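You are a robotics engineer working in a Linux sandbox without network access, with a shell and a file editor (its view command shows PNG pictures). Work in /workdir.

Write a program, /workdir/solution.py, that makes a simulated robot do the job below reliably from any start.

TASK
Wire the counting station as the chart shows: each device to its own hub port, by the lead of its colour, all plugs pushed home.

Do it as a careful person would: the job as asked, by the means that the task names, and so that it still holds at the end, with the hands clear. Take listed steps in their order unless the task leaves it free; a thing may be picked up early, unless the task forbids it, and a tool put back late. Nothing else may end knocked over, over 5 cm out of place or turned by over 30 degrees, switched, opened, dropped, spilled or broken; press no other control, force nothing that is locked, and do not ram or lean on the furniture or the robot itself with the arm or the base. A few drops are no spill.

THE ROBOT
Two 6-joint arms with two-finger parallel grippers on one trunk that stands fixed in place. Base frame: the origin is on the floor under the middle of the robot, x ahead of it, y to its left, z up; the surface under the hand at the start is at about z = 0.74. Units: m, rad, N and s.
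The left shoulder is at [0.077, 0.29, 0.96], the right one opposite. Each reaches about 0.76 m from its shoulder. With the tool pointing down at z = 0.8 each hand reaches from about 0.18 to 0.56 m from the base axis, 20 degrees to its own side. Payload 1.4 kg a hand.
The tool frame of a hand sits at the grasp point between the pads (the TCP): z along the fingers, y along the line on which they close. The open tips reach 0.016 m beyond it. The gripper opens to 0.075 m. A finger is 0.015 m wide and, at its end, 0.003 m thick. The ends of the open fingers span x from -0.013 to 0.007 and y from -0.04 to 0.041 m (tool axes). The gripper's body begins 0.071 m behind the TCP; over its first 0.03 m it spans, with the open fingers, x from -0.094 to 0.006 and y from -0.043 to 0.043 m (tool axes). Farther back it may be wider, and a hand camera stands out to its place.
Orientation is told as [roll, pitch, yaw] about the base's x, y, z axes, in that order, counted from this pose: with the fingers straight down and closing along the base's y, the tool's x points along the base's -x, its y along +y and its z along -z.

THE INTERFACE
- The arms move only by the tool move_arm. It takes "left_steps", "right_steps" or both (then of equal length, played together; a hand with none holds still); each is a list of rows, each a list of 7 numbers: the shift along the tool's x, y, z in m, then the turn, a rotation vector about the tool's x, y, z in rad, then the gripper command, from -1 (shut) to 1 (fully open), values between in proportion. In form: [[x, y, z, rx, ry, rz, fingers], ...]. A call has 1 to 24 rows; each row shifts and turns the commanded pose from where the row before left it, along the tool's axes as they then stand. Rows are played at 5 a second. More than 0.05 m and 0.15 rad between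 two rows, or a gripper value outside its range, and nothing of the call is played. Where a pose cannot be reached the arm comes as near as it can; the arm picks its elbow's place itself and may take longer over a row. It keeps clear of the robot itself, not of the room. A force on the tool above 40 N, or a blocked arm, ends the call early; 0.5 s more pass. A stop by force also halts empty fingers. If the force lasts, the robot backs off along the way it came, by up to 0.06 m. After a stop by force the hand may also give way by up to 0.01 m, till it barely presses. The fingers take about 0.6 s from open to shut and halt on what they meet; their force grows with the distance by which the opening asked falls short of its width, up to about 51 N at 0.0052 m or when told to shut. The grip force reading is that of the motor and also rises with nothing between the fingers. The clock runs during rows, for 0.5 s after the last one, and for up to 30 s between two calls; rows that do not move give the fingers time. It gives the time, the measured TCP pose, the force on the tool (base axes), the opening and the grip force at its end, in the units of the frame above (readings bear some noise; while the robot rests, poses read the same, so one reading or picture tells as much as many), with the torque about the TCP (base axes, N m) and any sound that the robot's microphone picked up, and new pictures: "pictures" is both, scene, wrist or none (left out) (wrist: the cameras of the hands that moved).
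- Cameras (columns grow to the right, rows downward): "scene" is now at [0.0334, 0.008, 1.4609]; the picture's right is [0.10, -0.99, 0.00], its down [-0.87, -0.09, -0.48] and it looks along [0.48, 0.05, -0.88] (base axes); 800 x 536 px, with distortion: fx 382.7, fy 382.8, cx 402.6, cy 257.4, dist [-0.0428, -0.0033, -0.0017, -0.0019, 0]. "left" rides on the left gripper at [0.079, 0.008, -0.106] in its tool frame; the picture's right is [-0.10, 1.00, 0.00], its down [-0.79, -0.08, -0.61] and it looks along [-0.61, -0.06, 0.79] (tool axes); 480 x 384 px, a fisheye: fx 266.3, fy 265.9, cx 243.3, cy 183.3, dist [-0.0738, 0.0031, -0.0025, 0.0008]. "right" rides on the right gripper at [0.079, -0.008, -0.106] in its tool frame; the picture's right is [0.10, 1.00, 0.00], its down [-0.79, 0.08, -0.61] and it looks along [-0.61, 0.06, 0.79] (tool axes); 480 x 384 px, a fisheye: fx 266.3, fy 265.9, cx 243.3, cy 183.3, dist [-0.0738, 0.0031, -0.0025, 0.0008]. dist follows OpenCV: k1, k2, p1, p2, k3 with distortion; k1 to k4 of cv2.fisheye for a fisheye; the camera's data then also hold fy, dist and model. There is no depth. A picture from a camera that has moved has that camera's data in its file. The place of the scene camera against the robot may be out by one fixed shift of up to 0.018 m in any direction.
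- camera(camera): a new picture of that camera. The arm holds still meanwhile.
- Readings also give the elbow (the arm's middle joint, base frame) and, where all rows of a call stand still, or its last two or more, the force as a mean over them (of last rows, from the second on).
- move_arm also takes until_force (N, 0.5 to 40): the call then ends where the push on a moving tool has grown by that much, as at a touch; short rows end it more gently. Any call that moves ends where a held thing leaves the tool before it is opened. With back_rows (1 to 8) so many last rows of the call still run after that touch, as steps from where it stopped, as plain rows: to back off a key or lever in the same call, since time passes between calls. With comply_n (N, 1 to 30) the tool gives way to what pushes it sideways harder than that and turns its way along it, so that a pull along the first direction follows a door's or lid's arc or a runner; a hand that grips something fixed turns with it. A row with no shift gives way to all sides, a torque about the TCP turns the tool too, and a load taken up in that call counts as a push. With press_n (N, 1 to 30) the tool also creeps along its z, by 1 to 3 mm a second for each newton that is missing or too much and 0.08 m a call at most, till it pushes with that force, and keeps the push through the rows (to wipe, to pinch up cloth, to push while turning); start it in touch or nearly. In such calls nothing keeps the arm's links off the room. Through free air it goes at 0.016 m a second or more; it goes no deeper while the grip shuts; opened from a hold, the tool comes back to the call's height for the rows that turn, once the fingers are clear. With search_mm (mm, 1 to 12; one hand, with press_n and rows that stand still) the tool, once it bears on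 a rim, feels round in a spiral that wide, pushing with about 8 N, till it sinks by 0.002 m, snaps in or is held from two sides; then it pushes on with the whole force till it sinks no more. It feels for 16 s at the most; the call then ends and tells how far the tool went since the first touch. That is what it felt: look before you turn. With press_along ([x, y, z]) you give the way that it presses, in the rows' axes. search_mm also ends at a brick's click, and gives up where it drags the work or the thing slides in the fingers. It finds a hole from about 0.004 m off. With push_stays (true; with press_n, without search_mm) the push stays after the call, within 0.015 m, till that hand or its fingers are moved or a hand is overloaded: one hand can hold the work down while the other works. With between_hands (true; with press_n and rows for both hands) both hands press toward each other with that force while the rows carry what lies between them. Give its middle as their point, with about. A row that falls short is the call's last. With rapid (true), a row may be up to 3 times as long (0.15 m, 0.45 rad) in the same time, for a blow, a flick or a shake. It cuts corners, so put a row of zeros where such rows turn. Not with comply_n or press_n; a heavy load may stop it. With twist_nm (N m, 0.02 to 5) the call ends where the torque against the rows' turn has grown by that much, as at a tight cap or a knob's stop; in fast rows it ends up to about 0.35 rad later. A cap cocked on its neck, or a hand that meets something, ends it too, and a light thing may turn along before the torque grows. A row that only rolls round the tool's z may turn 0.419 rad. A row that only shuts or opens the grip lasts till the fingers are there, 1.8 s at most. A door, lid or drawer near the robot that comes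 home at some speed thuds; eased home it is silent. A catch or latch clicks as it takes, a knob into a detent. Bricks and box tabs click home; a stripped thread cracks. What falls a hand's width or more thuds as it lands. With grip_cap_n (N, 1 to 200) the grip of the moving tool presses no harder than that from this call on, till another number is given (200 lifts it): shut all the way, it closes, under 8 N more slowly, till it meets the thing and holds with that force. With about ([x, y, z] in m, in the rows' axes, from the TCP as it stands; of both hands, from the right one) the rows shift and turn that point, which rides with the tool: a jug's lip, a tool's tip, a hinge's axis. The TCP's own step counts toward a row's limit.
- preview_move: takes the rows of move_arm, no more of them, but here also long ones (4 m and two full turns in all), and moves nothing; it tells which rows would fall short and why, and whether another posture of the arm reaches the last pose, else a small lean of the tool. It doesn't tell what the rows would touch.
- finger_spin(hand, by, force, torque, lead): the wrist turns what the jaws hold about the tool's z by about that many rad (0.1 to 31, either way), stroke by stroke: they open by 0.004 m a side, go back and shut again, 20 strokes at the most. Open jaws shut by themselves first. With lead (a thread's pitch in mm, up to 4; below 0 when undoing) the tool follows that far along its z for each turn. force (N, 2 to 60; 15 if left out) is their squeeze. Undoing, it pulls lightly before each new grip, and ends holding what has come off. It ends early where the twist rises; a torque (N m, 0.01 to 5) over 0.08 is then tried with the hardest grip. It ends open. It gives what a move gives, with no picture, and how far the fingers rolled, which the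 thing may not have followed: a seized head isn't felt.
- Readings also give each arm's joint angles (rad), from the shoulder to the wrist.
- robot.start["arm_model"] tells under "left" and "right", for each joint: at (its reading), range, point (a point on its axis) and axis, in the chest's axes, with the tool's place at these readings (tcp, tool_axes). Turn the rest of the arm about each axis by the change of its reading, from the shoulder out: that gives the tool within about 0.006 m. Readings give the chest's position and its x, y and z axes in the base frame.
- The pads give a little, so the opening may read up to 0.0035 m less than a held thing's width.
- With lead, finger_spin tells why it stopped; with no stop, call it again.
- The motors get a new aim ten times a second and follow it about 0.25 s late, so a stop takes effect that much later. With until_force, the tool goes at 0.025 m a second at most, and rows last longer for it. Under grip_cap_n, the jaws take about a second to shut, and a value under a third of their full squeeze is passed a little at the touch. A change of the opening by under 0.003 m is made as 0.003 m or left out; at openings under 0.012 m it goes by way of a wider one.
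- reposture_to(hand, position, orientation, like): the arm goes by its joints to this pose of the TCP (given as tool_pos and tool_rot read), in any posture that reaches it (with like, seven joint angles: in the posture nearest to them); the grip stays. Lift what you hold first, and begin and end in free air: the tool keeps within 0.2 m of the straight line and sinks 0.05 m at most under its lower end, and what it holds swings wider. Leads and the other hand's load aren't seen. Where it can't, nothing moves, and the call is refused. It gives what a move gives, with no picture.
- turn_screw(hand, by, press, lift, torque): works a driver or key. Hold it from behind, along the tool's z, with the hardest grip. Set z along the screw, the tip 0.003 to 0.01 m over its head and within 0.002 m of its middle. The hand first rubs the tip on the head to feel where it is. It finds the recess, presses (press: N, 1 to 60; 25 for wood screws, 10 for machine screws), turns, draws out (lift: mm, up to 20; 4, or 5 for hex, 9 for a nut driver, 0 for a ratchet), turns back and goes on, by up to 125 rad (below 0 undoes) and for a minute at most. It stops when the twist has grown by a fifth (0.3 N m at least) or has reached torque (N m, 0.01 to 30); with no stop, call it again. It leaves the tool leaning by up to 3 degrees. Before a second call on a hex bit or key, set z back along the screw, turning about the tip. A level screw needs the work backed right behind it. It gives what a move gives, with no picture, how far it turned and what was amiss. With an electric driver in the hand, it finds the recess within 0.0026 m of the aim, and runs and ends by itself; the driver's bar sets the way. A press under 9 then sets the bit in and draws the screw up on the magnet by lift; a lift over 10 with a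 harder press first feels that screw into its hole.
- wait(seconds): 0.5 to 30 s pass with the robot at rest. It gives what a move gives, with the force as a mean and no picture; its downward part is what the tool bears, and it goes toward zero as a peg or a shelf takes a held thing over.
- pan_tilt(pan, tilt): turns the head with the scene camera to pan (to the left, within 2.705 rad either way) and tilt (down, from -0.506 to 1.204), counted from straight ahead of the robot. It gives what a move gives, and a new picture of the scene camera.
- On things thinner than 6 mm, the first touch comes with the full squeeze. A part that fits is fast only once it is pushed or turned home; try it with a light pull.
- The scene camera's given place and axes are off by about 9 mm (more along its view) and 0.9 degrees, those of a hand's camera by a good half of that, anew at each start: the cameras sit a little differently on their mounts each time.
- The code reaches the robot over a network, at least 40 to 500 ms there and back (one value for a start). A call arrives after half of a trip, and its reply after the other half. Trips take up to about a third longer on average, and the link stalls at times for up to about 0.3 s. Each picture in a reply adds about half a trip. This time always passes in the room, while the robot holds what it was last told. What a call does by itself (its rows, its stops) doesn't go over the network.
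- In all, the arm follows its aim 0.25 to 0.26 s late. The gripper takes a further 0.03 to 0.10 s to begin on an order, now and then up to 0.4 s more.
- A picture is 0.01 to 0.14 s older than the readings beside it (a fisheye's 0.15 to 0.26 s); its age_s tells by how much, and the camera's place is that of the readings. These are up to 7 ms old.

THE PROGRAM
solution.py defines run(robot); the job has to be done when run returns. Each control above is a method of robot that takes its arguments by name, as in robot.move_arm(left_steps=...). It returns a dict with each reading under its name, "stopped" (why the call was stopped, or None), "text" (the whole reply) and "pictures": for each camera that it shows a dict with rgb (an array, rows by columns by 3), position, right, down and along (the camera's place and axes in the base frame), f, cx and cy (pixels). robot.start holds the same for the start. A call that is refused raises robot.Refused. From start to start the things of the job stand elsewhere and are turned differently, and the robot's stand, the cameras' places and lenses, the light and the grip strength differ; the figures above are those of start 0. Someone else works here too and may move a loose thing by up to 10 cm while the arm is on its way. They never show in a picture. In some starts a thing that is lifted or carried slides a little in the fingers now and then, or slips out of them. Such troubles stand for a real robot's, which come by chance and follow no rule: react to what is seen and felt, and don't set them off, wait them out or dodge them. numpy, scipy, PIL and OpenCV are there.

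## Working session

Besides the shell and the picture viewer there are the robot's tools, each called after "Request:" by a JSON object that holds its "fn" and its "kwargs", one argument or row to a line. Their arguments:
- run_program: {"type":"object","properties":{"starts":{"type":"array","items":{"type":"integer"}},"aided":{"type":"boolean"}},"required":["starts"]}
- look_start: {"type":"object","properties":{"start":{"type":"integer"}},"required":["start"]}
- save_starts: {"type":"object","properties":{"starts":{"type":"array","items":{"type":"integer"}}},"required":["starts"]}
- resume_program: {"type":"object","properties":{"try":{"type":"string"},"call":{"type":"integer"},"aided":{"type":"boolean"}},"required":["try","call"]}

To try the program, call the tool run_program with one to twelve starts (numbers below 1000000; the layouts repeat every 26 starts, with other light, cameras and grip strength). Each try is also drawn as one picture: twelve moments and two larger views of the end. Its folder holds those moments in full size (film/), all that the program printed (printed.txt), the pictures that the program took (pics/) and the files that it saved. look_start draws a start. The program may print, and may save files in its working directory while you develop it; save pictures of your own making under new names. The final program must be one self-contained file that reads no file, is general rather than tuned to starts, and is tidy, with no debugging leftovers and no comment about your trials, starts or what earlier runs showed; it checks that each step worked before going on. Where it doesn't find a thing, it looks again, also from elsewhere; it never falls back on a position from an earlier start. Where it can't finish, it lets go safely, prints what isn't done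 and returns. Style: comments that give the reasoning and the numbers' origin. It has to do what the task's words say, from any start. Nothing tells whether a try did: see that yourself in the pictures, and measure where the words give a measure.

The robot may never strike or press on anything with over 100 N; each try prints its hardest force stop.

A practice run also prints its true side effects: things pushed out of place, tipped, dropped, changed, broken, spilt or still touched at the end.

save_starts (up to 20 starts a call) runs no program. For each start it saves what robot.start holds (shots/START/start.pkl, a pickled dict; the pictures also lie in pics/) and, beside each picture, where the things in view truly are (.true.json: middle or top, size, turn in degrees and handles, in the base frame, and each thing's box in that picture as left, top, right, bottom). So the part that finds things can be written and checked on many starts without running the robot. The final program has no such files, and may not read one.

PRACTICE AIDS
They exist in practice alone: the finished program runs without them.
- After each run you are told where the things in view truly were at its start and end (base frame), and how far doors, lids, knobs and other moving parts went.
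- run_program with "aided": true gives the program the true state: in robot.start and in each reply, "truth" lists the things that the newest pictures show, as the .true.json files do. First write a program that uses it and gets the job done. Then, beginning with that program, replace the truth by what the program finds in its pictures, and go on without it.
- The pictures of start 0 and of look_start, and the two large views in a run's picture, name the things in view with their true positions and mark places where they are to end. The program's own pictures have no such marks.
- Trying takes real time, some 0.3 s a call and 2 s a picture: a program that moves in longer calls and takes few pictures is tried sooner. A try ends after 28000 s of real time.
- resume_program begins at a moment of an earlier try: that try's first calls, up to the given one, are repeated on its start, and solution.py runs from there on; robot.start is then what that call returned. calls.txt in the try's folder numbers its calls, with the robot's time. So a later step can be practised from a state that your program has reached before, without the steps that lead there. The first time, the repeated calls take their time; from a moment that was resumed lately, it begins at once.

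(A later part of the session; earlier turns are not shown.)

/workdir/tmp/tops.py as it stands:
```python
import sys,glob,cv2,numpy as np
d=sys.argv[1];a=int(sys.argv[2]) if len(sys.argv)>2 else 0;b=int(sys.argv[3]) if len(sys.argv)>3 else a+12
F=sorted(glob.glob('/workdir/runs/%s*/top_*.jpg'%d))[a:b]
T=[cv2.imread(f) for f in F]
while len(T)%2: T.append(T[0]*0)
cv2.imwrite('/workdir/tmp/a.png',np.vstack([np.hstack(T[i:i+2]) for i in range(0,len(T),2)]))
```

```bash
cd /workdir; grep -v "sees fish None\|not in sight" runs/015_start3/printed.txt | cut -c1-190 | head -230; python3 tmp/tops.py 015 0 14
```

```text
  20    43 cal left 6 True [-0.3 -0.  -0.3 -3.  -0.3 -2.2]
  20    43 cal right 5 True [ 0.2  0.1  0.4 -0.2  2.7  0.5]
  20    43 station [470.2   5.4 740. ] [0. 0. 0.]
  21    43 SURVEY home []
  21    43   sees radi blue flat( -95,-114,  80) s522 f0.85 m0.87 blue jack( -48,-122,  79) s322 f0.81 m0.82
  22    49   sees fish blue flat( -96,-113,  79) s450 f0.88 m0.95 blue jack( -48,-123,  79) s258 f0.75 m0.93
  26    55   took right pitch -0.65 blue flat( -96,-113,  80) s450 f0.88 m0.77 w 15.8 held [-13.    0.   26.1] [180.  -37.6 180. ] end in plug [-20.4   0.   -2.9]
  30    65   measured [-16.2   0.4  17.9] [-179.7  -19.2  179.4] m0.62 end in plug [-20.6  -0.2  -5.1]
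  31    68     tip flat [-9.5  3.8  2.4] rpy [ 0.3 -0.3  0.1] F [-0.7 -0.7  0.6] marks 257
  33    72     tip flat [ 1.7 -1.6  0.3] rpy [-0.1 -0.1  0.2] F [-1.2 -1.5 -0.3] marks 231
  35    76     tip flat [1.6 1.1 0.5] rpy [ 0.2 -0.3  0.1] F [-1.8  0.3  0.1] marks 240
  37    80     tip flat [1.7 1.1 1.1] rpy [ 0.1 -0.2  0.3] F [-1.9 -0.6  0.3] marks 238
  39    84     tip flat [1.6 0.5 0.2] rpy [ 0.2 -0.6  0.3] F [-2.2 -1.   0.5] marks 237
  40    86     tip flat [ 2.1  0.6 -0.2] rpy [0.2 0.3 0.6] F [-8.4 -0.4  0.6] marks 236
  41    90     tip flat [ 2.   0.5 -0.4] rpy [0.3 0.6 0.5] F [-6.9 -0.3  0. ] marks 234
  42    96     tip flat [ 2.1  0.2 -0.4] rpy [0.4 0.6 0.4] F [-6.1  1.4  2.1] marks 233
  43   102    ! move_arm stopped in row 24 (right hand): the arm was blocked; the commanded pose is now the measured one None []
  44   102     tip flat [-0.  -8.7 -1.8] rpy [ 0.9  2.  -0.7] F [-0.1 -0.6 -0.8] marks 224
blue flat plug: the plug does not go home
  51   114 SURVEY home []
  51   114   sees radi blue flat( -54,  66, -13) s535 f0.91 m0.94 blue jack(-134, -38, -52) s341 f0.87 m0.95
  52   120   sees fish blue flat( -52,  65, -12) s361 f0.81 m0.79 None
  56   126   took left pitch -0.65 blue flat( -52,  65, -13) s361 f0.81 m0.65 w 15.8 held [-12.3   0.   24.1] [180.  -38.8 180. ] end in plug [-18.6   0.   -4.6]
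  59   134   measured [-5.3  0.3 23.9] [179.8 -53.9 179.6] m0.82 end in plug [-12.4  -0.2  -3.7]
  60   138     tip flat [-11.3  -0.5  -0.2] rpy [-0.2  0.4  0.1] F [-1.1  0.4  0. ] marks 268
  62   142     tip flat [-2.4 -1.6 -2. ] rpy [ 0.4  0.8 -0.4] F [-4.5 -0.1  0.1] marks 263
  64   146     tip flat [-2.5 -2.4  0.8] rpy [ 0.2  0.5 -0.4] F [-3.9  0.5  0.8] marks 269
  66   150     tip flat [-2.4  0.  -0.5] rpy [ 0.2  0.8 -0.5] F [-4.1  0.8  0.7] marks 270
  67   152     tip flat [-2.3 -0.  -1.5] rpy [ 0.7  1.1 -0.8] F [-13.5   0.2   3.6] marks 265
  69   156     tip flat [-2.6 -0.6 -0.9] rpy [ 0.2  0.8 -0.6] F [-3.8 -0.6  1.7] marks 271
  71   160     tip flat [-2.6  0.2 -1.3] rpy [ 0.3  1.  -0.8] F [-5.2  0.4  0.8] marks 270
  73   164     tip flat [-2.5  0.4 -0.4] rpy [ 0.2  0.9 -0.8] F [-4.   0.6 -0.4] marks 263
  74   166     tip flat [-2.6  0.3 -0.8] rpy [ 0.6  1.3 -1.1] F [-13.    1.4   3.3] marks 263
  76   170     tip flat [-2.6 -0.  -1.5] rpy [ 0.3  1.  -0.4] F [-4.6  0.9  0.9] marks 264
  78   174     tip flat [-2.7 -0.2 -0.4] rpy [ 0.1  0.9 -0.4] F [-3.7  0.   0.5] marks 267
  79   177     tip flat [-2.8 -0.3 -1. ] rpy [ 0.6  1.2 -1.3] F [-14.1  -0.1   4.5] marks 269
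  81   181     tip flat [-2.5  1.5 -0.3] rpy [ 0.5  0.7 -0.4] F [-4.3  1.   1. ] marks 266
  83   185     tip flat [-2.5 -0.5  3. ] rpy [ 0.5  0.6 -0.7] F [-8.5  1.6  6. ] marks 277
  85   189     tip flat [-2.5  1.  -3.7] rpy [ 0.6  1.3 -0.9] F [-2.7  0.1 -0.3] marks 260
  87   192     tip flat [-2.6 -0.1 -0.3] rpy [ 0.5  1.1 -0.8] F [-4.3 -0.1  1.1] marks 268
  88   195     tip flat [-2.6 -0.2 -1.1] rpy [ 1.1  1.6 -1.2] F [-15.1   0.6   4.1] marks 259
  90   199     tip flat [-2.8  0.9 -0.5] rpy [ 0.2  1.2 -0.6] F [-4.   0.6  0.2] marks 265
  92   203     tip flat [-2.6 -0.4 -1.5] rpy [ 0.5  1.4 -0.9] F [-4.5  0.9  1.4] marks 259
blue flat plug: the tip does not find the port
  99   214 SURVEY home []
  99   214   sees radi blue flat( -66,  68,  -8) s539 f0.92 m0.95 blue jack( -89, -29, -33) s312 f0.84 m0.97
 100   220   sees fish blue flat( -64,  67,  -8) s379 f0.86 m0.74 None
 104   226   took left pitch -0.65 blue flat( -65,  67,  -8) s379 f0.86 m0.67 w 15.8 held [-11.3   0.   23.6] [180.  -38.7 180. ] end in plug [-17.4   0.   -4.3]
 107   234   measured [-6.3 -0.  24.1] [ 179.5  -52.9 -179.8] m0.90 end in plug [-13.3   0.   -4.1]
 108   239     tip flat [-9.8  0.5 -0.9] rpy [-0.1  0.3  0. ] F [-0.5  1.1  1.5] marks 276
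 110   242     tip flat [-1.4 -1.5 -0.6] rpy [ 0.4  0.3 -0.3] F [-3.   0.2  0.8] marks 265
 112   246     tip flat [-1.3 -0.5 -0.3] rpy [ 0.4  0.5 -0.5] F [-3.8  0.4  0.7] marks 272
 113   248     tip flat [-1.3 -0.6 -1.1] rpy [ 0.9  1.1 -0.9] F [-12.8  -0.4   4.5] marks 268
 115   253     tip flat [-1.5 -2.1 -0.2] rpy [ 0.3  0.6 -0.6] F [-3.4  0.9  0.7] marks 262
 117   257     tip flat [-1.5  0.9  1. ] rpy [ 0.3  0.5 -0.3] F [-3.2  0.1  0.6] marks 274
 119   260     tip flat [-1.3 -0.8  0.1] rpy [ 0.2  0.5 -0.4] F [-3.6  0.4  0.4] marks 266
 120   263     tip flat [-1.3 -0.8 -0.6] rpy [ 0.9  0.9 -0.8] F [-13.4  -0.4   3.8] marks 266
 122   267     tip flat [-1.3 -0.  -0.5] rpy [ 0.   0.5 -0.2] F [-3.8  0.3  0.1] marks 271
 123   269     tip flat [-1.4 -0.  -0.9] rpy [ 0.7  0.8 -0.7] F [-13.   -0.9   2.9] marks 267
 125   274     tip flat [-1.3 -0.3  0.3] rpy [ 0.5  0.5 -0.2] F [-4.   0.4  1.2] marks 271
 126   276     tip flat [-1.3 -0.4 -0.1] rpy [ 0.7  0.8 -0.8] F [-13.8   0.9   3.6] marks 266
 128   280     tip flat [-1.4 -0.9 -0.4] rpy [ 0.3  0.6 -0.5] F [-3.4  0.1  0. ] marks 265
 129   283     tip flat [-1.5 -0.9 -0.9] rpy [ 0.8  1.  -1. ] F [-12.2   0.5   4. ] marks 264
 131   287     tip flat [-1.4  0.6 -0.3] rpy [ 0.3  0.6 -0.3] F [-2.7 -0.2 -0.6] marks 266
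 132   289     tip flat [-1.5  0.6 -0.7] rpy [ 0.8  1.1 -0.7] F [-13.9   0.9   3.8] marks 266
 134   294     tip flat [-1.5 -0.9  0.7] rpy [ 0.3  0.6 -0.5] F [-3.7  0.2  0.3] marks 271
 136   297     tip flat [-1.4  0.6  0.7] rpy [ 0.4  0.4 -0.5] F [-2.6 -0.5  0.6] marks 269
 137   300     tip flat [-1.4  0.5 -0.1] rpy [ 1.   1.2 -0.7] F [-13.7   0.9   3.4] marks 266
 139   304     tip flat [-1.4 -1.   0.4] rpy [ 0.1  0.6 -0.3] F [-2.1 -0.2  0.6] marks 269
 141   308     tip flat [-1.4 -0.4  0.1] rpy [ 0.1  0.2 -0.4] F [-2.3 -0.5 -0.4] marks 270
 142   310     tip flat [-1.2 -0.5 -0.3] rpy [ 0.9  0.9 -0.8] F [-13.3   0.6   2.3] marks 268
 144   314     tip flat [-1.4 -0.7  0.9] rpy [ 0.   0.6 -0.3] F [-3.4 -0.5  0.5] marks 269
blue flat plug: the tip does not find the port
 151   326 SURVEY home []
 151   326   sees radi blue flat( -70,  67,  -7) s526 f0.91 m0.91 blue jack( -80, -25, -26) s304 f0.80 m0.97
 152   332   sees fish blue flat( -70,  66,  -6) s319 f0.76 m0.61 None
 156   338   took left pitch -0.65 blue flat( -71,  66,  -6) s319 f0.76 m0.46 w 15.8 held [-11.    0.   22.7] [180.  -37.8 180. ] end in plug [-16.7   0.   -4.5]
 159   345   measured [-8.9 -0.3 24.8] [-179.9  -50.8 -179.1] m0.72 end in plug [-15.6   0.1  -5.2]
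 160   350     tip flat [-8.9  1.4 -0.1] rpy [0.  0.4 0. ] F [-1.6  0.5  0.6] marks 266
 162   353     tip flat [-0.1 -0.5 -3. ] rpy [ 0.2  0.6 -0.2] F [-2.3  0.4  0.6] marks 258
 164   357     tip flat [-0.7 -3.1  1.7] rpy [-0.   0.4 -0.5] F [-2.6  0.7  0.4] marks 272
 166   361     tip flat [-0.7 -0.9 -0.1] rpy [ 0.3  0.5 -0.7] F [-3.1 -0.1  0.8] marks 267
 167   363     tip flat [-0.4 -1.  -0.5] rpy [ 0.3  0.8 -1. ] F [-12.1   0.4   1.8] marks 267
 169   368     tip flat [-0.7  0.2  0.2] rpy [ 0.2  0.7 -0.5] F [-3.6 -0.4 -0.6] marks 271
 170   370     tip flat [-0.6  0.1 -0.5] rpy [ 0.7  1.  -1. ] F [-14.1   0.7   3.3] marks 264
 172   374     tip flat [-0.9  1.6 -4.8] rpy [ 0.5  0.8 -0.3] F [ 0.   0.2 -0.7] marks 253
 174   378     tip flat [-0.9 -0.8  2.7] rpy [ 0.5  0.6 -0.6] F [-3.8  0.   1.4] marks 276
 176   382     tip flat [-0.6  0.1  1. ] rpy [ 0.3  0.6 -0.3] F [-3.6  1.6  1. ] marks 272
 178   386     tip flat [-0.4 -0.   0.8] rpy [ 0.4  0.8 -0.4] F [-3.3  0.8  1.2] marks 276
 179   388     tip flat [-0.8 -0.1 -0.2] rpy [ 0.9  1.3 -0.8] F [-14.5   1.    3.1] marks 261
 181   392     tip flat [-0.5  0.7 -0.8] rpy [ 0.2  0.6 -0.2] F [-2.3  0.  -0.9] marks 268
 183   396     tip flat [-0.7 -0.1  0.9] rpy [ 0.3  0.7 -0.4] F [-3.5  0.6  0.7] marks 272
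 184   398     tip flat [-0.8 -0.2  0.2] rpy [ 0.9  1.3 -1.1] F [-14.1  -0.5   2.7] marks 273
 186   403     tip flat [ 0.1 -0.4 -1.5] rpy [ 0.3  1.  -0.5] F [-1.3 -1.2 -0.7] marks 269
 188   407     tip flat [-0.7  0.1  0.6] rpy [ 0.3  0.8 -0.8] F [-3.8 -0.6  0.4] marks 277
 189   409     tip flat [-0.6  0.1 -0.4] rpy [ 0.8  1.4 -1.1] F [-11.9   0.5   2.8] marks 265
 191   413     tip flat [-0.7 -0.   0.3] rpy [ 0.2  0.8 -0.5] F [-4.1  0.6  1.1] marks 273
 192   416     tip flat [ 2.1  0.2 -2.8] rpy [ 0.5  1.6 -0.9] F [-7.9 -0.1 -1.4] marks 265
 193   419     tip flat [ 4.2  0.2 -2.8] rpy [ 0.3  1.7 -1.1] F [-9.   0.1  0.9] marks 261
 194   424     tip flat [ 6.1  0.1 -2.6] rpy [-0.2  1.2 -1.2] F [-6.9 -0.6 -0.6] marks 263
 195   430    ! move_arm None snap []
 196   432     tip flat [ 7.9  0.2 -2.5] rpy [-0.6  1.3 -0.9] F [-8.7  1.3 -0.3] marks 258
 202   440 SURVEY home [2]
 202   440   sees radi red flat( -45, 113, -94) s510 f0.81 m0.97 red square( -93, 117, -94) s472 f0.78 m0.97
 202   440   detour left pitch 0 rev True roll 0 -> red flat( -70, 210, -75) s0 f0.00 m0.00
 203   447   sees fish red flat( -45, 112, -94) s422 f0.79 m0.92 red square( -94, 117, -95) s412 f0.73 m0.79
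 207   454   took left pitch 0 red flat( -45, 112, -94) s422 f0.79 m0.89 w 16.0 held [18.2  0.   9.9] [180.    0.3   0. ] end in plug [-13.2   0.   -6. ]
 215   471 SURVEY home [2]
 215   471   sees radi red flat( -69, 213, -80) s539 f0.86 m0.93 red square(-104, 210, -71) s512 f0.81 m0.97
 216   477   sees fish red flat( -69, 211, -80) s358 f0.86 m0.87 red square(-105, 210, -72) s544 f0.96 m0.93
 220   483   took left pitch -0.65 red flat( -70, 210, -79) s358 f0.86 m0.89 w 15.8 held [-11.6   0.   24.8] [180.  -38.4 180. ] end in plug [-18.5   0.   -3.4]
 224   493   measured [-11.2  -0.1  17.4] [ 179.4  -29.5 -179.5] m0.66 end in plug [-14.8   0.   -6.8]
 225   496     tip flat [-9.1 -0.8  1.3] rpy [ 0.2  0.1 -0.3] F [-0.2  1.1  0.6] marks 256
 227   500     tip flat [-1.6 -0.8  0.2] rpy [ 0.4  0.6 -0.3] F [-1.3 -1.   0. ] marks 253
 228   502     tip flat [-1.6 -0.9  0.2] rpy [ 0.9  1.1 -0.6] F [-10.1   0.5   1.7] marks 255
 230   507     tip flat [-1.6 -1.7  0.4] rpy [ 0.2  0.5 -0.4] F [-2.1  0.   1.4] marks 259
 232   511     tip flat [-1.2 -0.5  0.2] rpy [ 0.2  0.9 -0.6] F [-4.4  2.5  0.1] marks 255
 233   513     tip flat [-1.3 -0.6 -0.4] rpy [ 0.3  1.3 -1. ] F [-9.7  0.6  0.5] marks 253
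 235   518     tip flat [-1.5 -0.6 -0.6] rpy [ 0.1  0.6 -0.5] F [-2.2  0.3  1.1] marks 257
 236   520     tip flat [-1.3 -0.6 -0.8] rpy [ 0.4  1.  -0.7] F [-9.2 -0.1  2.1] marks 256
 238   525     tip flat [-1.1 -0.1 -0.9] rpy [ 0.2  0.8 -0.7] F [-4.2 -0.1  1.1] marks 254
 239   527     tip flat [-1.3 -0.1 -0.9] rpy [ 0.5  1.1 -0.9] F [-10.7   1.7   1.1] marks 253
 241   531     tip flat [-1.2 -0.4 -0.3] rpy [ 0.1  0.8 -0.7] F [-3.  -0.4  0. ] marks 253
 242   534     tip flat [-1.4 -0.5 -0.3] rpy [ 0.6  1.2 -1. ] F [-12.6   1.5   0.5] marks 254
 244   538     tip flat [-1.5 -1.3 -0.1] rpy [-0.   0.7 -0.8] F [-2.3 -1.3  0.6] marks 256
 246   542     tip flat [-1.5  1.1  0.4] rpy [ 0.3  0.8 -0.8] F [-3.  -0.7  0.9] marks 252
 248   546     tip flat [-1.3  1.1 -0.5] rpy [ 0.3  0.8 -0.5] F [-3.2  1.8  0.1] marks 250
 250   550     tip flat [-1.4  0.6 -0.4] rpy [ 0.6  0.7 -0.9] F [-2.8  0.7  0.5] marks 252
 251   552     tip flat [-0.9  0.6 -1. ] rpy [ 0.7  1.1 -0.9] F [-9.7 -0.8  1.3] marks 252
 253   557     tip flat [-1.6  0.3 -0.6] rpy [ 0.7  0.7 -0.7] F [-3.2  1.9 -0.2] marks 250
 254   559     tip flat [-1.2  0.3 -0.8] rpy [ 1.   1.3 -0.8] F [-11.2   1.3   1.5] marks 253
 256   564     tip flat [-1.5  0.1 -0.5] rpy [ 0.4  1.  -0.7] F [-2.8 -0.1  1.2] marks 252
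 257   566     tip flat [-1.3 -0.1 -0.6] rpy [ 0.9  1.5 -1.1] F [-9.8  0.8  1.3] marks 254
 259   571     tip flat [-1.1 -0.9 -0.5] rpy [ 0.4  0.9 -0.6] F [-3.5  0.3  1.3] marks 252
 261   575     tip flat [-1.1  0.3  0.6] rpy [ 0.6  0.8 -0.8] F [-3.2  1.1  1. ] marks 253
 262   577     tip flat [-1.1  0.1  0.4] rpy [ 1.   1.7 -1.1] F [-10.3   2.8   2.8] marks 257
red flat plug: the tip does not find the port
 269   590 SURVEY home [2]
 269   590   sees radi red flat( -64, -64, -17) s462 f0.84 m0.83 red square(-129,  46,  77) s482 f0.82 m0.90
 270   596   sees fish red flat( -66, -64, -17) s330 f0.76 m0.62 None
 274   602   took right pitch -0.65 red flat( -67, -63, -16) s330 f0.76 m0.51 w 15.8 held [-11.4   0.   23.4] [180.  -37.3 180. ] end in plug [-17.5   0.   -4.1]
 277   610   measured [-14.9   0.1  16.8] [ 179.4  -32.5 -179.7] m0.64 end in plug [-17.2  -0.1 -10. ]
 278   613     tip flat [-8.7  0.  -0.2] rpy [-0.   0.3  0.1] F [-0.2  0.  -0.9] marks 254
 280   617     tip flat [-1.1  3.5  0.5] rpy [0.2 0.4 0.5] F [-2.9 -0.5  0.4] marks 247
 282   621     tip flat [-1.3  0.6  0.6] rpy [-0.2  0.5  0.4] F [-2.3  0.7  1. ] marks 245
 283   624     tip flat [-1.   0.5 -0.1] rpy [-0.2  1.1  0.9] F [-9.8 -0.5 -0.5] marks 244
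 285   628     tip flat [-1.3 -0.5 -0.7] rpy [-0.1  0.7  0.6] F [-2.9  0.3  0.1] marks 242
 286   630     tip flat [-1.1 -0.6 -1.1] rpy [-0.2  1.5  0.9] F [-8.7 -0.1  0.6] marks 243
 288   635     tip flat [-1.3 -1.8  0.2] rpy [-0.2  0.7  0.4] F [-0.8  0.6 -0.3] marks 241
 290   639     tip flat [-1.4  1.6  0.8] rpy [0.1 0.4 0.8] F [-2.   0.4 -0.1] marks 245
 292   643     tip flat [-1.4 -0.2 -0. ] rpy [0.2 0.5 0.4] F [-2.5  0.9  0.3] marks 242
 293   645     tip flat [-1.1 -0.1 -1. ] rpy [0.1 1.8 1. ] F [-9.8 -1.6  0.4] marks 236
 295   650     tip flat [-1.4 -0.9  0. ] rpy [-0.   0.7  0.5] F [-2.3 -0.1 -0.4] marks 243
 296   652     tip flat [-0.8 -1.  -0.9] rpy [0.1 1.5 0.8] F [-10.1  -0.4   0.4] marks 239
 298   657     tip flat [-1.4  0.2 -0.2] rpy [0.1 0.6 0.8] F [-2.7  0.3 -0.2] marks 240
 299   659     tip flat [-1.1  0.  -0.8] rpy [-0.   1.1  0.9] F [-9.4 -1.2  0.6] marks 240
 301   664     tip flat [-1.2 -0.7 -0.1] rpy [0.2 0.5 0.5] F [-1.8  0.1 -0.9] marks 244
 302   666     tip flat [-0.8 -0.7 -1. ] rpy [0.  1.1 0.9] F [-9.9  0.3  0.4] marks 242
 304   671     tip flat [-1.2 -1.6  0.1] rpy [-0.2  0.4  0.3] F [-2.9 -0.3  0.1] marks 242
 306   674     tip flat [-1.2  0.3 -1. ] rpy [-0.2  0.5  0.5] F [-2.1  0.2  0. ] marks 241
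 308   678     tip flat [-1.1  0.2  0.3] rpy [0.3 0.4 0.5] F [-2.3  0.2  0.7] marks 243
 309   681     tip flat [-0.9  0.2 -0.4] rpy [0.2 1.5 0.9] F [-8.8  0.1  0.6] marks 241
 311   685     tip flat [-1.2 -1.9 -0.3] rpy [0.  0.6 0.5] F [-1.9  0.7  0.9] marks 240
 313   689     tip flat [-1.3  0.4  0.1] rpy [0.2 0.6 0.5] F [-2.4 -0.6  0.1] marks 244
 314   692     tip flat [-0.9  0.1 -0.5] rpy [0.2 1.3 0.9] F [-9.8 -0.4  0.5] marks 238
red flat plug: the tip does not find the port
 321   704 SURVEY home [2]
 321   704   sees radi red flat( -59, -57,  15) s494 f0.87 m0.86 red square( -36, -77,  24) s500 f0.87 m0.93
 322   710   sees fish red flat( -33, -76,  23) s388 f0.89 m0.56 red square^( -42, -77,  24) s402 f0.95 m0.69
 323   713   sees fish red flat( -29, -73,-155) s345 f0.84 m0.63 red square( -38, -78,  25) s439 f0.94 m0.77
 323   713   detour left pitch 0 rev False roll 0 -> red flat(-100, -90,   0) s0 f0.00 m0.00
 327   726   sees fish red flat( -63, -55,   9) s205 f0.50 m0.47 red square( -34, -75,  26) s270 f0.55 m0.78
 330   738   sees fish red flat( -64, -56,  14) s204 f0.60 m0.42 red square( -37, -77,  26) s483 f0.94 m0.82
 334   744   took right pitch -0.65 red flat( -63, -56,  12) s204 f0.60 m0.43 w 16.0 held [-9.4  0.  25.3] [180.  -38.1 180. ] end in plug [-17.1   0.   -1.5]
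 337   752   measured [-8.5  0.1 27.7] [ 178.3  -58.4 -178.5] m0.73 end in plug [-17.   -0.3  -5.3]
 338   758     tip flat [-8.7 -2.9 -0.7] rpy [ 0.1  0.4 -0.1] F [ 0.8  0.2 -1. ] marks 254
 340   761     tip flat [1.5 2.1 2. ] rpy [-0.2 -0.  -0.1] F [-2.8 -0.2  1.4] marks 254
 342   765     tip flat [1.5 2.2 2.8] rpy [ 0.2 -0.4 -0. ] F [-1.8 -0.8  0.1] marks 243
 344   768     tip flat [ 2.   0.9 -0.8] rpy [ 0.2 -0.3  0.1] F [-0.  -0.1  0.4] marks 241
 345   771     tip flat [ 4.2  0.2 -0.9] rpy [-0.1 -0.2  0.3] F [-10.1  -1.4   2.3] marks 241
 346   774     tip flat [ 6.6 -0.1 -0.9] rpy [ 0.2 -0.2  0.1] F [-10.4  -0.6   3. ] marks 237
 347   778    ! move_arm None snap []
 347   778     tip flat [10.4 -0.3 -0.8] rpy [ 0.9 -0.5 -0.3] F [-6.4  0.5 -0.2] marks 234
 353   787 SURVEY home [2, 5]
 353   787   sees radi red square( -61,-171, -29) s441 f0.81 m0.97
 354   792   sees fish red square( -60,-171, -29) s442 f0.92 m0.91
 358   798   took right pitch -0.65 red square( -60,-171, -29) s442 f0.92 m0.87 w 13.9 held [-13.4   0.   24.4] [180.  -37.8 180. ] end in plug [-19.7   0.   -4.7]
 361   802   measured [-16.1   0.6  20.5] [-179.8  -27.6  179.7] m0.69 end in plug [-20.8  -0.5  -5.9]
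 362   805     tip square [-8.9  0.9  0.3] rpy [-0.1 -0.  -0.1] F [-1.2 -0.8 -0.3] marks 222
 364   809     tip square [-1.3 -0.2  1.2] rpy [-0.4  0.5  0.1] F [-5.3  0.2  2.2] marks 221
 366   813     tip square [-0.5  1.6  0.5] rpy [-0.1  0.1  0. ] F [-5.5 -1.   2. ] marks 221
 368   817     tip square [-1.5  0.7  0.5] rpy [-0.3  0.6  0.3] F [-3.9  0.1  0.7] marks 220
 369   820     tip square [-1.9 -0.   0.1] rpy [-0.6  1.2  0. ] F [-20.1  -0.4   4.4] marks 213
 371   825     tip square [-0.8 -2.2  0.5] rpy [-0.4  0.3 -0.2] F [-5.5 -1.2  1.6] marks 214
 373   829     tip square [-0.9  2.1  0.6] rpy [-0.2  0.4  0.1] F [-4.7 -0.8  2. ] marks 227
 375   833     tip square [-0.3 -0.4 -0.2] rpy [-0.2  0.4  0.1] F [-5.6  0.1  1.5] marks 219
 376   836     tip square [-2.1 -1.4 -0.2] rpy [-0.8  1.4 -0.2] F [-21.1  -0.9   5.2] marks 215
 378   840     tip square [-1.  -1.4  0.6] rpy [-0.7  0.5 -0. ] F [-5.6 -0.6  2.5] marks 218
 380   844     tip square [-0.2  0.5 -0.4] rpy [-0.4  0.1 -0. ] F [-6.1 -1.8  1.8] marks 219
 381   847     tip square [-2.8 -0.9 -0. ] rpy [-1.1  1.7 -0.3] F [-18.1  -0.5   2.2] marks 219
 383   852     tip square [-0.2  0.4  1.7] rpy [-0.3 -0.  -0.2] F [-5.1 -0.7  2. ] marks 224
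 385   856     tip square [-0.1  1.7  0.7] rpy [-0.2  0.   0. ] F [-5.8 -1.   1.8] marks 229
 387   860     tip square [ 0.3  0.5 -0.5] rpy [-0.3 -0.2  0.1] F [-5.  -0.8  1.9] marks 212
 388   863     tip square [-1.7 -1.  -0.5] rpy [-1.1  1.2 -0.4] F [-21.5  -0.6   5.5] marks 221
 390   868     tip square [-0.   0.8  0.5] rpy [-0.4  0.   0. ] F [-2.9 -0.1  0.7] marks 223
 391   871     tip square [-1.6 -0.1  0.6] rpy [-0.9  1.1 -0.1] F [-22.   -1.    5.1] marks 224
 393   876     tip square [-0.2 -0.5 -0.2] rpy [-0.4  0.2 -0.1] F [-5.6  0.2  1.9] marks 223
 394   878     tip square [-1.7 -1.5 -0.1] rpy [-0.9  1.1 -0.1] F [-20.2   0.9   3.4] marks 218
 396   883     tip square [ 0.1 -1.3  0.5] rpy [-0.5  0.1 -0.3] F [-5.3 -0.1  1.8] marks 214
red square plug: the tip does not find the port
 403   894 SURVEY home [2, 5]
 403   894   sees radi red square( -63,-165, -24) s445 f0.81 m0.97
 404   898   sees fish red square( -61,-165, -25) s444 f0.93 m0.93
 408   904   took right pitch -0.65 red square( -61,-165, -25) s444 f0.93 m0.84 w 13.9 held [-13.    0.   24.4] [180.  -38.4 180. ] end in plug [-19.3   0.   -4.6]
 411   909   measured [-15.2   0.6  20.5] [-179.9  -28.8  179.5] m0.70 end in plug [-19.9  -0.5  -5.8]
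 412   911     tip square [-8.5  1.  -0.8] rpy [0.1 0.3 0.3] F [ 0.2  0.2 -0.9] marks 220
 414   915     tip square [0.6 0.6 2.2] rpy [-0.   0.2 -0.1] F [-5.7 -0.7  1.6] marks 220
 416   919     tip square [ 1.1  1.4 -0.3] rpy [-0.2  0.   0.4] F [-3.2 -0.3  0.9] marks 214
 418   923     tip square [1.7 2.1 0.3] rpy [-0.1 -0.3  0.2] F [-3.5  0.2  1.4] marks 219
 420   927     tip square [1.2 0.  0.9] rpy [-0.1 -0.1  0.4] F [-4.4 -0.3  0.8] marks 219
 421   930     tip square [-0.7 -1.   1.1] rpy [-0.6  1.1 -0.1] F [-20.1   0.6   4.9] marks 227
 423   935     tip square [ 0.8 -0.9  0.1] rpy [-0.3  0.1  0.2] F [-3.6 -0.1  0.6] marks 223
 424   938     tip square [-0.7 -1.6  0.2] rpy [-0.6  1.2 -0.1] F [-21.5  -0.1   4.5] marks 221
 426   943     tip square [ 1.2 -0.5 -1. ] rpy [-0.2 -0.   0.1] F [-3.7  0.1  0.8] marks 218
 428   947     tip square [0.8 0.4 0.8] rpy [-0.2  0.1  0. ] F [-2.8  0.2  1.7] marks 223
 429   950     tip square [-0.6 -0.6  0.9] rpy [-0.7  1.1 -0.2] F [-20.1  -0.1   7. ] marks 214
 431   954     tip square [ 0.8 -0.1  0.4] rpy [-0.4  0.1  0.2] F [-5.1 -0.2  3.3] marks 224
 432   957     tip square [-1.5 -1.1  0.6] rpy [-1.   1.6 -0.1] F [-19.5  -0.1   6.4] marks 216
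 434   962     tip square [ 0.8 -0.3 -1.1] rpy [-0.6  0.3  0.1] F [-4.  -0.3  1.8] marks 214
 436   966     tip square [1.3 1.6 0.6] rpy [-0.2 -0.1  0.1] F [-2.8 -0.3  1.2] marks 221
```

View /workdir/tmp/a.png

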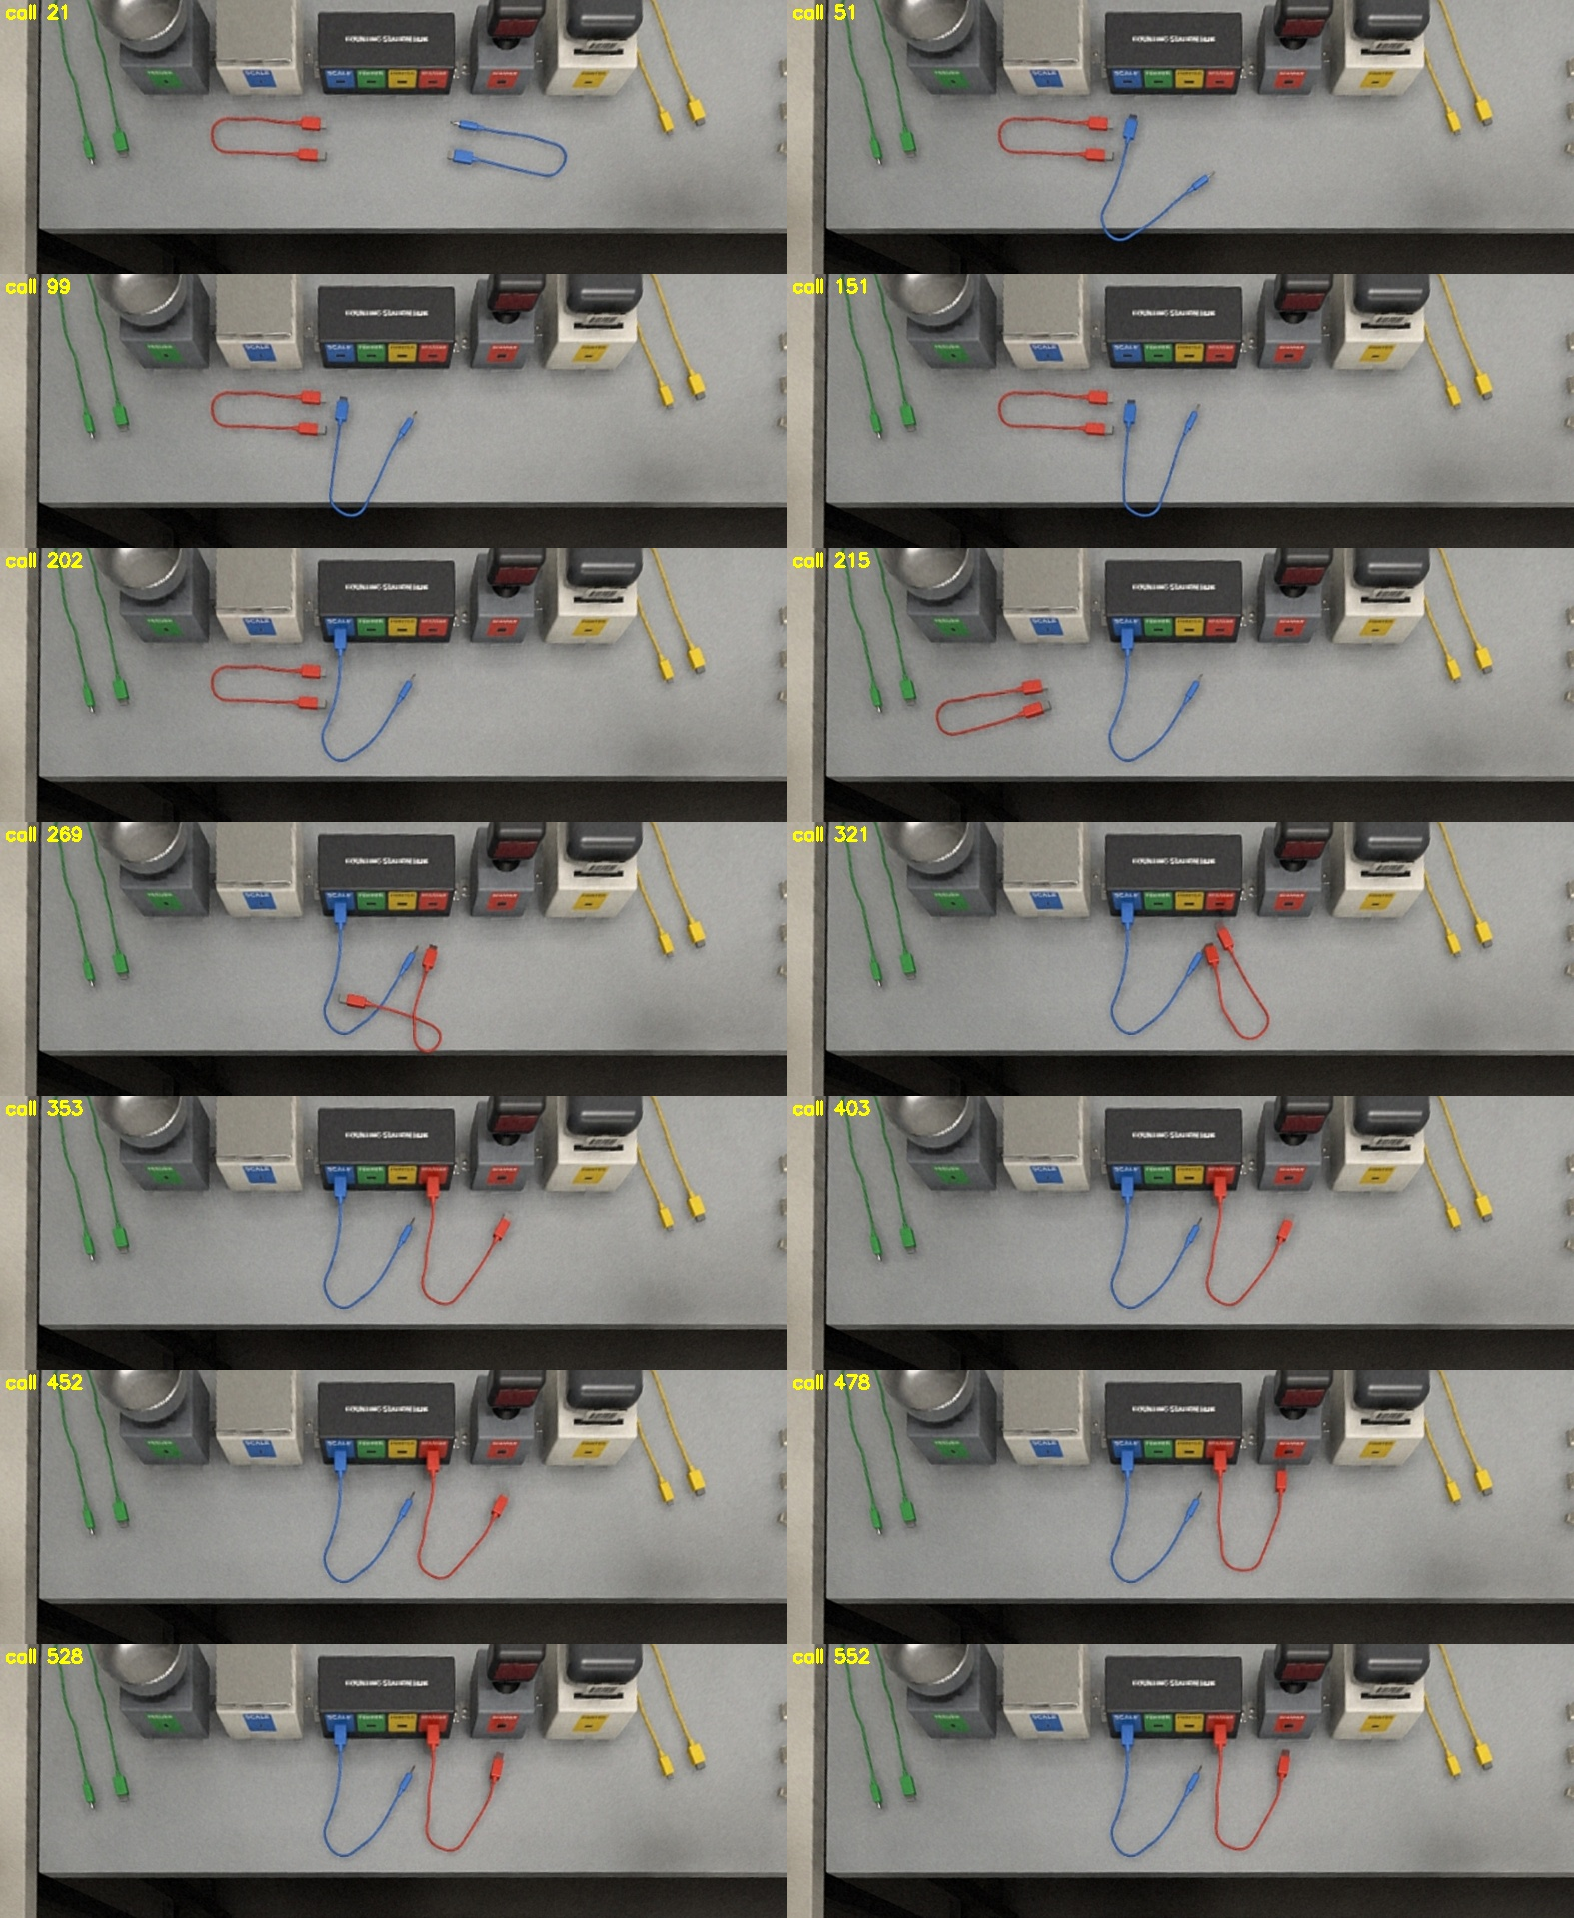

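```bash
cd /workdir; python3 - <<'E'
import glob,cv2,numpy as np
F=sorted(glob.glob('runs/015_start3/ov_*.jpg'))
ids=[1,2,3,7,13,14,15,19,36,37,38,41]
T=[cv2.resize(cv2.imread(F[i]),(400,338),interpolation=cv2.INTER_AREA) for i in ids]
cv2.imwrite('tmp/a.png',np.vstack([np.hstack(T[i:i+4]) for i in range(0,len(T),4)]))
E
grep -v "sees fish None\|not in sight" runs/015_start3/printed.txt | cut -c1-190 | tail -n +231 | grep -v "tip square" | head -120
```

```text
red square plug: the tip does not find the port
 452   997 SURVEY home [2, 5]
 452   997   sees radi red square( -65,-168, -27) s411 f0.75 m0.96
 453  1002   sees fish red square( -63,-169, -28) s404 f0.84 m0.87
 457  1008   took right pitch -0.65 red square( -63,-169, -28) s404 f0.84 m0.75 w 14.0 held [-13.6   0.   25. ] [180.  -38.4 180. ] end in plug [-20.2   0.   -4.5]
 460  1012   measured [-15.5   0.4  20.9] [ 179.5  -30.7 -179.4] m0.70 end in plug [-20.1  -0.5  -6.2]
 470  1041    ! move_arm stopped in row 16 (right hand): the arm was blocked (hand on something outside); the commanded pose is now the measured one None []
red square plug: the plug does not go home
 478  1052 SURVEY home [2, 5]
 478  1052   sees radi red square( -28,-160,  -2) s472 f0.84 m0.93
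 479  1057   sees fish red square( -26,-159,  -4) s372 f0.82 m0.76
 483  1063   took right pitch -0.65 red square( -27,-160,  -4) s372 f0.82 m0.61 w 14.1 held [-11.7   0.   22.7] [180.  -38.9 180. ] end in plug [-17.2   0.   -5.2]
 486  1067   measured [-13.1   0.3  20.1] [ 179.8  -36.4 -179.9] m0.66 end in plug [-17.   -0.3  -7.4]
 520  1148    ! move_arm stopped in row 17 (right hand): the arm was blocked; the commanded pose is now the measured one None []
red square plug: the plug does not go home
 528  1160 SURVEY home [2, 5]
 528  1160   sees radi red square( -49,-164, -13) s452 f0.83 m0.93
 529  1164   sees fish red square( -47,-164, -14) s407 f0.91 m0.74
 533  1170   took right pitch -0.65 red square( -48,-164, -15) s407 f0.91 m0.63 w 14.1 held [-12.4   0.   23.3] [180.  -38.2 180. ] end in plug [-18.2   0.   -5. ]
 536  1175   measured [-13.9   0.4  21.2] [ 179.8  -36.7 -179.4] m0.65 end in plug [-18.2  -0.6  -7.1]
 544  1200    ! move_arm stopped in row 17 (right hand): the arm was blocked; the commanded pose is now the measured one None []
red square plug: the plug does not go home
 552  1212 SURVEY home [2, 5]
 552  1212   sees radi red square( -44,-163,  -9) s457 f0.84 m0.90
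 553  1216   sees fish red square( -42,-163, -11) s371 f0.87 m0.74
 556  1222   took right pitch -0.65 red square( -43,-163, -12) s371 f0.87 m0.59 w 14.1 held [-10.4   0.   22.6] [180.  -38.2 180. ] end in plug [-16.1   0.   -4.3]
 559  1226   measured [-10.6   0.3  21.6] [-179.3  -31.5  179.1] m0.64 end in plug [-16.2  -0.1  -3.4]
 591  1310    ! move_arm stopped in row 18 (right hand): the arm was blocked (hand on something outside); the commanded pose is now the measured one None []
red square plug: the plug does not go home
 599  1321 SURVEY home [2, 5]
 599  1321   sees radi red square( -35,-161,  -6) s513 f0.91 m0.95
 600  1326   sees fish red square( -35,-161,  -6) s408 f0.93 m0.87
 604  1332   took right pitch -0.65 red square( -36,-161,  -7) s408 f0.93 m0.81 w 13.9 held [-12.5   0.   22.8] [180.  -38.3 180. ] end in plug [-18.    0.   -5.5]
 607  1336   measured [-14.9   0.6  19.3] [-179.7  -29.4  179.4] m0.69 end in plug [-18.9  -0.4  -6.9]
red square plug: the tip does not find the port
 648  1425 SURVEY home [2, 5]
 648  1425   sees radi blue jack( -67, -27, -29) s324 f0.87 m0.96
 649  1431   sees fish blue jack( -67, -28, -29) s253 f0.87 m0.91
 652  1435   took left pitch -0.65 blue jack( -65, -28, -29) s253 f0.87 m0.60 w 8.8 held [-12.6   0.   24.9] [180. -38. 180.] end in plug [-19.4   0.   -3.8]
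 655  1441   measured [-12.1  -0.5  23.9] [ 179.1  -39.4 -178.3] m0.59 end in plug [-18.2   0.1  -4.8]
 656  1444     tip jack [-10.6  -2.2  -2.2] rpy [-0.2  0.5 -0.1] F [-1.  -0.4 -0.8] marks 205
 658  1448     tip jack [ 0.6 -0.4  0.3] rpy [-0.1  0.2 -0. ] F [-1.6 -0.2 -0.8] marks 223
 659  1451     tip jack [ 7.5 -0.6 -0.2] rpy [ 0.1  0.7 -0.4] F [-6.7 -0.1  0.3] marks 219
 660  1455    ! move_arm None snap []
 660  1455     tip jack [12.9 -0.6 -0.2] rpy [-0.2  0.2 -0.5] F [-5.6 -0.3 -2. ] marks 221
 666  1464 SURVEY home [1, 2, 5]
 666  1464   sees radi yellow flat( -26,-463,-158) s540 f0.81 m0.81 yellow slim( -43,-419,-158) s411 f0.78 m0.79
 666  1464   detour right pitch -0.3 rev True roll 0 -> yellow slim(-100,-410, -90) s0 f0.00 m0.00
 667  1469   sees fish yellow flat( -25,-465,-159) s401 f0.75 m0.86 yellow slim( -43,-420,-160) s320 f0.86 m0.95
 671  1476   took right pitch -0.3 yellow slim( -43,-420,-160) s320 f0.86 m0.84 w 11.8 held [16.8  0.   7.8] [180.   17.5   0. ] end in plug [-13.7   0.   -4.3]
 679  1494 SURVEY home [1, 2, 5]
 679  1494   sees radi yellow flat( -40,-463,-133) s533 f0.83 m0.72 yellow slim(-101,-421,-116) s444 f0.82 m0.80
 680  1501   sees fish yellow flat^( -98,-412,-121) s227 f0.68 m0.57 yellow slim(-102,-423,-116) s326 f0.90 m0.88
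 684  1508   took right pitch -0.65 yellow slim(-101,-422,-116) s326 f0.90 m0.80 w 11.8 held [-11.9   0.   24. ] [180.  -35.8 180. ] end in plug [-18.4   0.   -3.4]
 688  1518   measured [-10.6   1.2  23.8] [-179.6  -34.8  178.5] m0.78 end in plug [-17.3  -0.8  -2.6]
 689  1522     tip slim [-9.   0.2  0.5] rpy [-0.4  0.2  0.3] F [-0.3  0.   0.2] marks 100
 691  1525     tip slim [0.9 1.  0.2] rpy [-0.2  0.3  0.2] F [-2.8  0.7 -0.4] marks 101
 693  1530     tip slim [ 0.8 -0.4  0.2] rpy [-0.2  0.4  0. ] F [-3.9  0.7  1.2] marks 103
 694  1532     tip slim [2.  0.2 0.2] rpy [0.1 0.6 0.2] F [-10.    0.4   2. ] marks 98
 695  1537    ! move_arm None snap []
 695  1537     tip slim [7.5 0.6 0.2] rpy [ 0.1 -0.2  0.2] F [-5.3 -0.1 -3.6] marks 98
 701  1546 SURVEY home [1, 2, 5, 7]
 701  1546   sees radi yellow flat( -39,-464,-137) s546 f0.85 m0.71
 701  1546   detour right pitch 0 rev False roll 0 -> yellow flat( -70,-450,   0) s0 f0.00 m0.00
yellow flat plug: the plug is not where it was seen
 705  1560 SURVEY home [1, 2, 5, 7]
 705  1560   sees radi yellow flat^( -41,-461,-135) s519 f0.87 m0.79
 705  1560   detour right pitch -0.3 rev False roll 0 -> yellow flat( -70,-450,   0) s0 f0.00 m0.00
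yellow flat plug: the plug is not where it was seen
 709  1573 SURVEY home [1, 2, 5, 7]
 709  1573   sees radi None
 710  1578   sees fish yellow flat^(  38,-241, -22) s207 f0.51 m0.48
yellow flat plug: no grasp reaches the plug
 713  1583 SURVEY home [1, 2, 5, 7]
 713  1583   sees radi None
 714  1588   sees fish yellow flat^(  35,-241, -22) s211 f0.52 m0.45
yellow flat plug: no grasp reaches the plug
 717  1592 SURVEY home [1, 2, 5, 7]
 717  1592   sees radi None
 718  1597   sees fish yellow flat^(  35,-240, -22) s211 f0.53 m0.42
yellow flat plug: no grasp reaches the plug
 721  1602 SURVEY home [1, 2, 5, 7]
 721  1602   sees radi None
 740  1645 SURVEY home [1, 2, 5, 7]
 740  1645   sees radi yellow flat( -39,-464,-137) s558 f0.87 m0.71
 740  1645   detour right pitch 0 rev False roll 0 -> yellow flat( -70,-450,   0) s0 f0.00 m0.00
yellow flat plug: the plug is not where it was seen
 744  1658 SURVEY home [1, 2, 5, 7]
 744  1658   sees radi green flat( -73, 399,-167) s466 f0.73 m0.95 green barrel( -84, 446,-166) s329 f0.77 m0.84
 744  1658   detour left pitch 0 rev True roll 0 -> green barrel(-100, 450,  90) s0 f0.00 m0.00
 745  1662   sees fish green flat( -74, 398,-166) s478 f0.78 m0.90 green barrel( -86, 445,-166) s288 f0.80 m0.90
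 749  1668   took left pitch 0 green barrel( -86, 445,-166) s288 f0.80 m0.86 w 9.9 held [18.1  0.  10.2] [180.   -0.1   0. ] end in plug [-13.    0.   -5.8]
 758  1688 SURVEY home [1, 2, 5, 7]
 758  1688   sees radi green flat(-123, 390, 170) s535 f0.81 m0.91 green barrel(-104, 458, 129) s380 f0.80 m0.80
 758  1688   detour left pitch 0 rev False roll 0 -> green barrel( -70, 450,  60) s0 f0.00 m0.00
 759  1695   sees fish green flat(-125, 388, 171) s609 f0.92 m0.91 green barrel(-105, 455, 131) s313 f0.82 m0.89
 763  1702   took left pitch 0 green barrel(-105, 454, 131) s313 f0.82 m0.87 w 9.9 held [-14.5   0.   10.1] [180.   -0.2 180. ] end in plug [-19.5   0.   -5.9]
 771  1718 SURVEY home [1, 2, 5, 7]
 771  1718   sees radi green flat(-150, 388, 175) s571 f0.85 m0.94 green barrel(-112, 475, 112) s388 f0.82 m0.83
 772  1725   sees fish green flat^(-109, 458, 111) s175 f0.55 m0.59 green barrel(-113, 470, 110) s241 f0.84 m0.87
 776  1731   took left pitch -0.76 green barrel(-114, 469, 106) s241 f0.84 m0.47 w 9.9 held [-10.7   0.   26.6] [180.  -43.2 180. ] end in plug [-18.7   0.   -3.1]
 780  1742   measured [-20.9  -0.5  24.2] [ 179.7  -22.8 -179.7] m0.55 end in plug [-27.1   0.3  -2.5]
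 781  1744     tip barrel [-11.6   0.5   0.2] rpy [-0.2  0.7 -0. ] F [-2.7 -0.2 -0.5] marks 103
 783  1748     tip barrel [-15.4  -0.    0.2] rpy [-0.3  3.2 -0.1] F [-9.5  1.1  7.3] marks 102
 784  1751     tip barrel [-15.3  -0.9   0.1] rpy [-0.4  3.8 -0.2] F [-20.1   1.1   6.8] marks 105
 786  1756     tip barrel [-17.8  -0.4  -0.4] rpy [-0.4  4.2  0.1] F [-11.8   0.3   6.9] marks 107
 787  1759     tip barrel [-17.1  -0.8  -0.6] rpy [-0.4  4.1 -0.2] F [-20.    0.7   6.4] marks 102
 789  1764     tip barrel [-19.4  -0.3  -0.9] rpy [-0.4  4.7 -0.1] F [-12.    0.4   5.7] marks 107
 790  1767     tip barrel [-19.4  -0.9  -1.3] rpy [-0.6  5.  -0.2] F [-20.8   0.5   7.4] marks 105
 792  1772     tip barrel [-19.9  -0.4  -1.4] rpy [-0.5  4.8 -0.1] F [-11.8   0.    5.1] marks 107
 794  1776     tip barrel [-18.5  -0.4  -0.5] rpy [-0.4  4.5 -0.2] F [-10.9   0.3   5. ] marks 107
 795  1779     tip barrel [-18.9  -0.8  -0.2] rpy [-0.5  5.4 -0.3] F [-17.7  -0.3   5.4] marks 108
 797  1784     tip barrel [-16.   -0.    1.3] rpy [-0.4  4.2  0.1] F [-9.9  0.9  5.8] marks 107
 799  1788     tip barrel [-17.1  -0.3   0.8] rpy [-0.4  4.6 -0.1] F [-10.   -0.2   5. ] marks 105
 800  1791     tip barrel [-17.   -0.7   0.6] rpy [-0.5  5.  -0.2] F [-21.4  -0.2   8.4] marks 107
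 802  1796     tip barrel [-17.5  -0.5   0.6] rpy [-0.6  4.7  0.1] F [-8.5  0.   4.2] marks 107
 803  1799     tip barrel [-18.   -1.2   0.6] rpy [-0.6  5.4 -0.1] F [-21.4  -1.6   7.5] marks 102
 805  1804     tip barrel [-17.4  -0.5   0.6] rpy [-0.6  4.4  0.1] F [-11.1   0.4   7.9] marks 106
 806  1807     tip barrel [-17.7  -1.3   0.5] rpy [-0.8  5.3 -0. ] F [-22.3  -2.1   8.7] marks 104
 808  1812     tip barrel [-18.   -0.7   0.7] rpy [-0.7  4.9  0.1] F [-10.1  -0.7   8. ] marks 106
```

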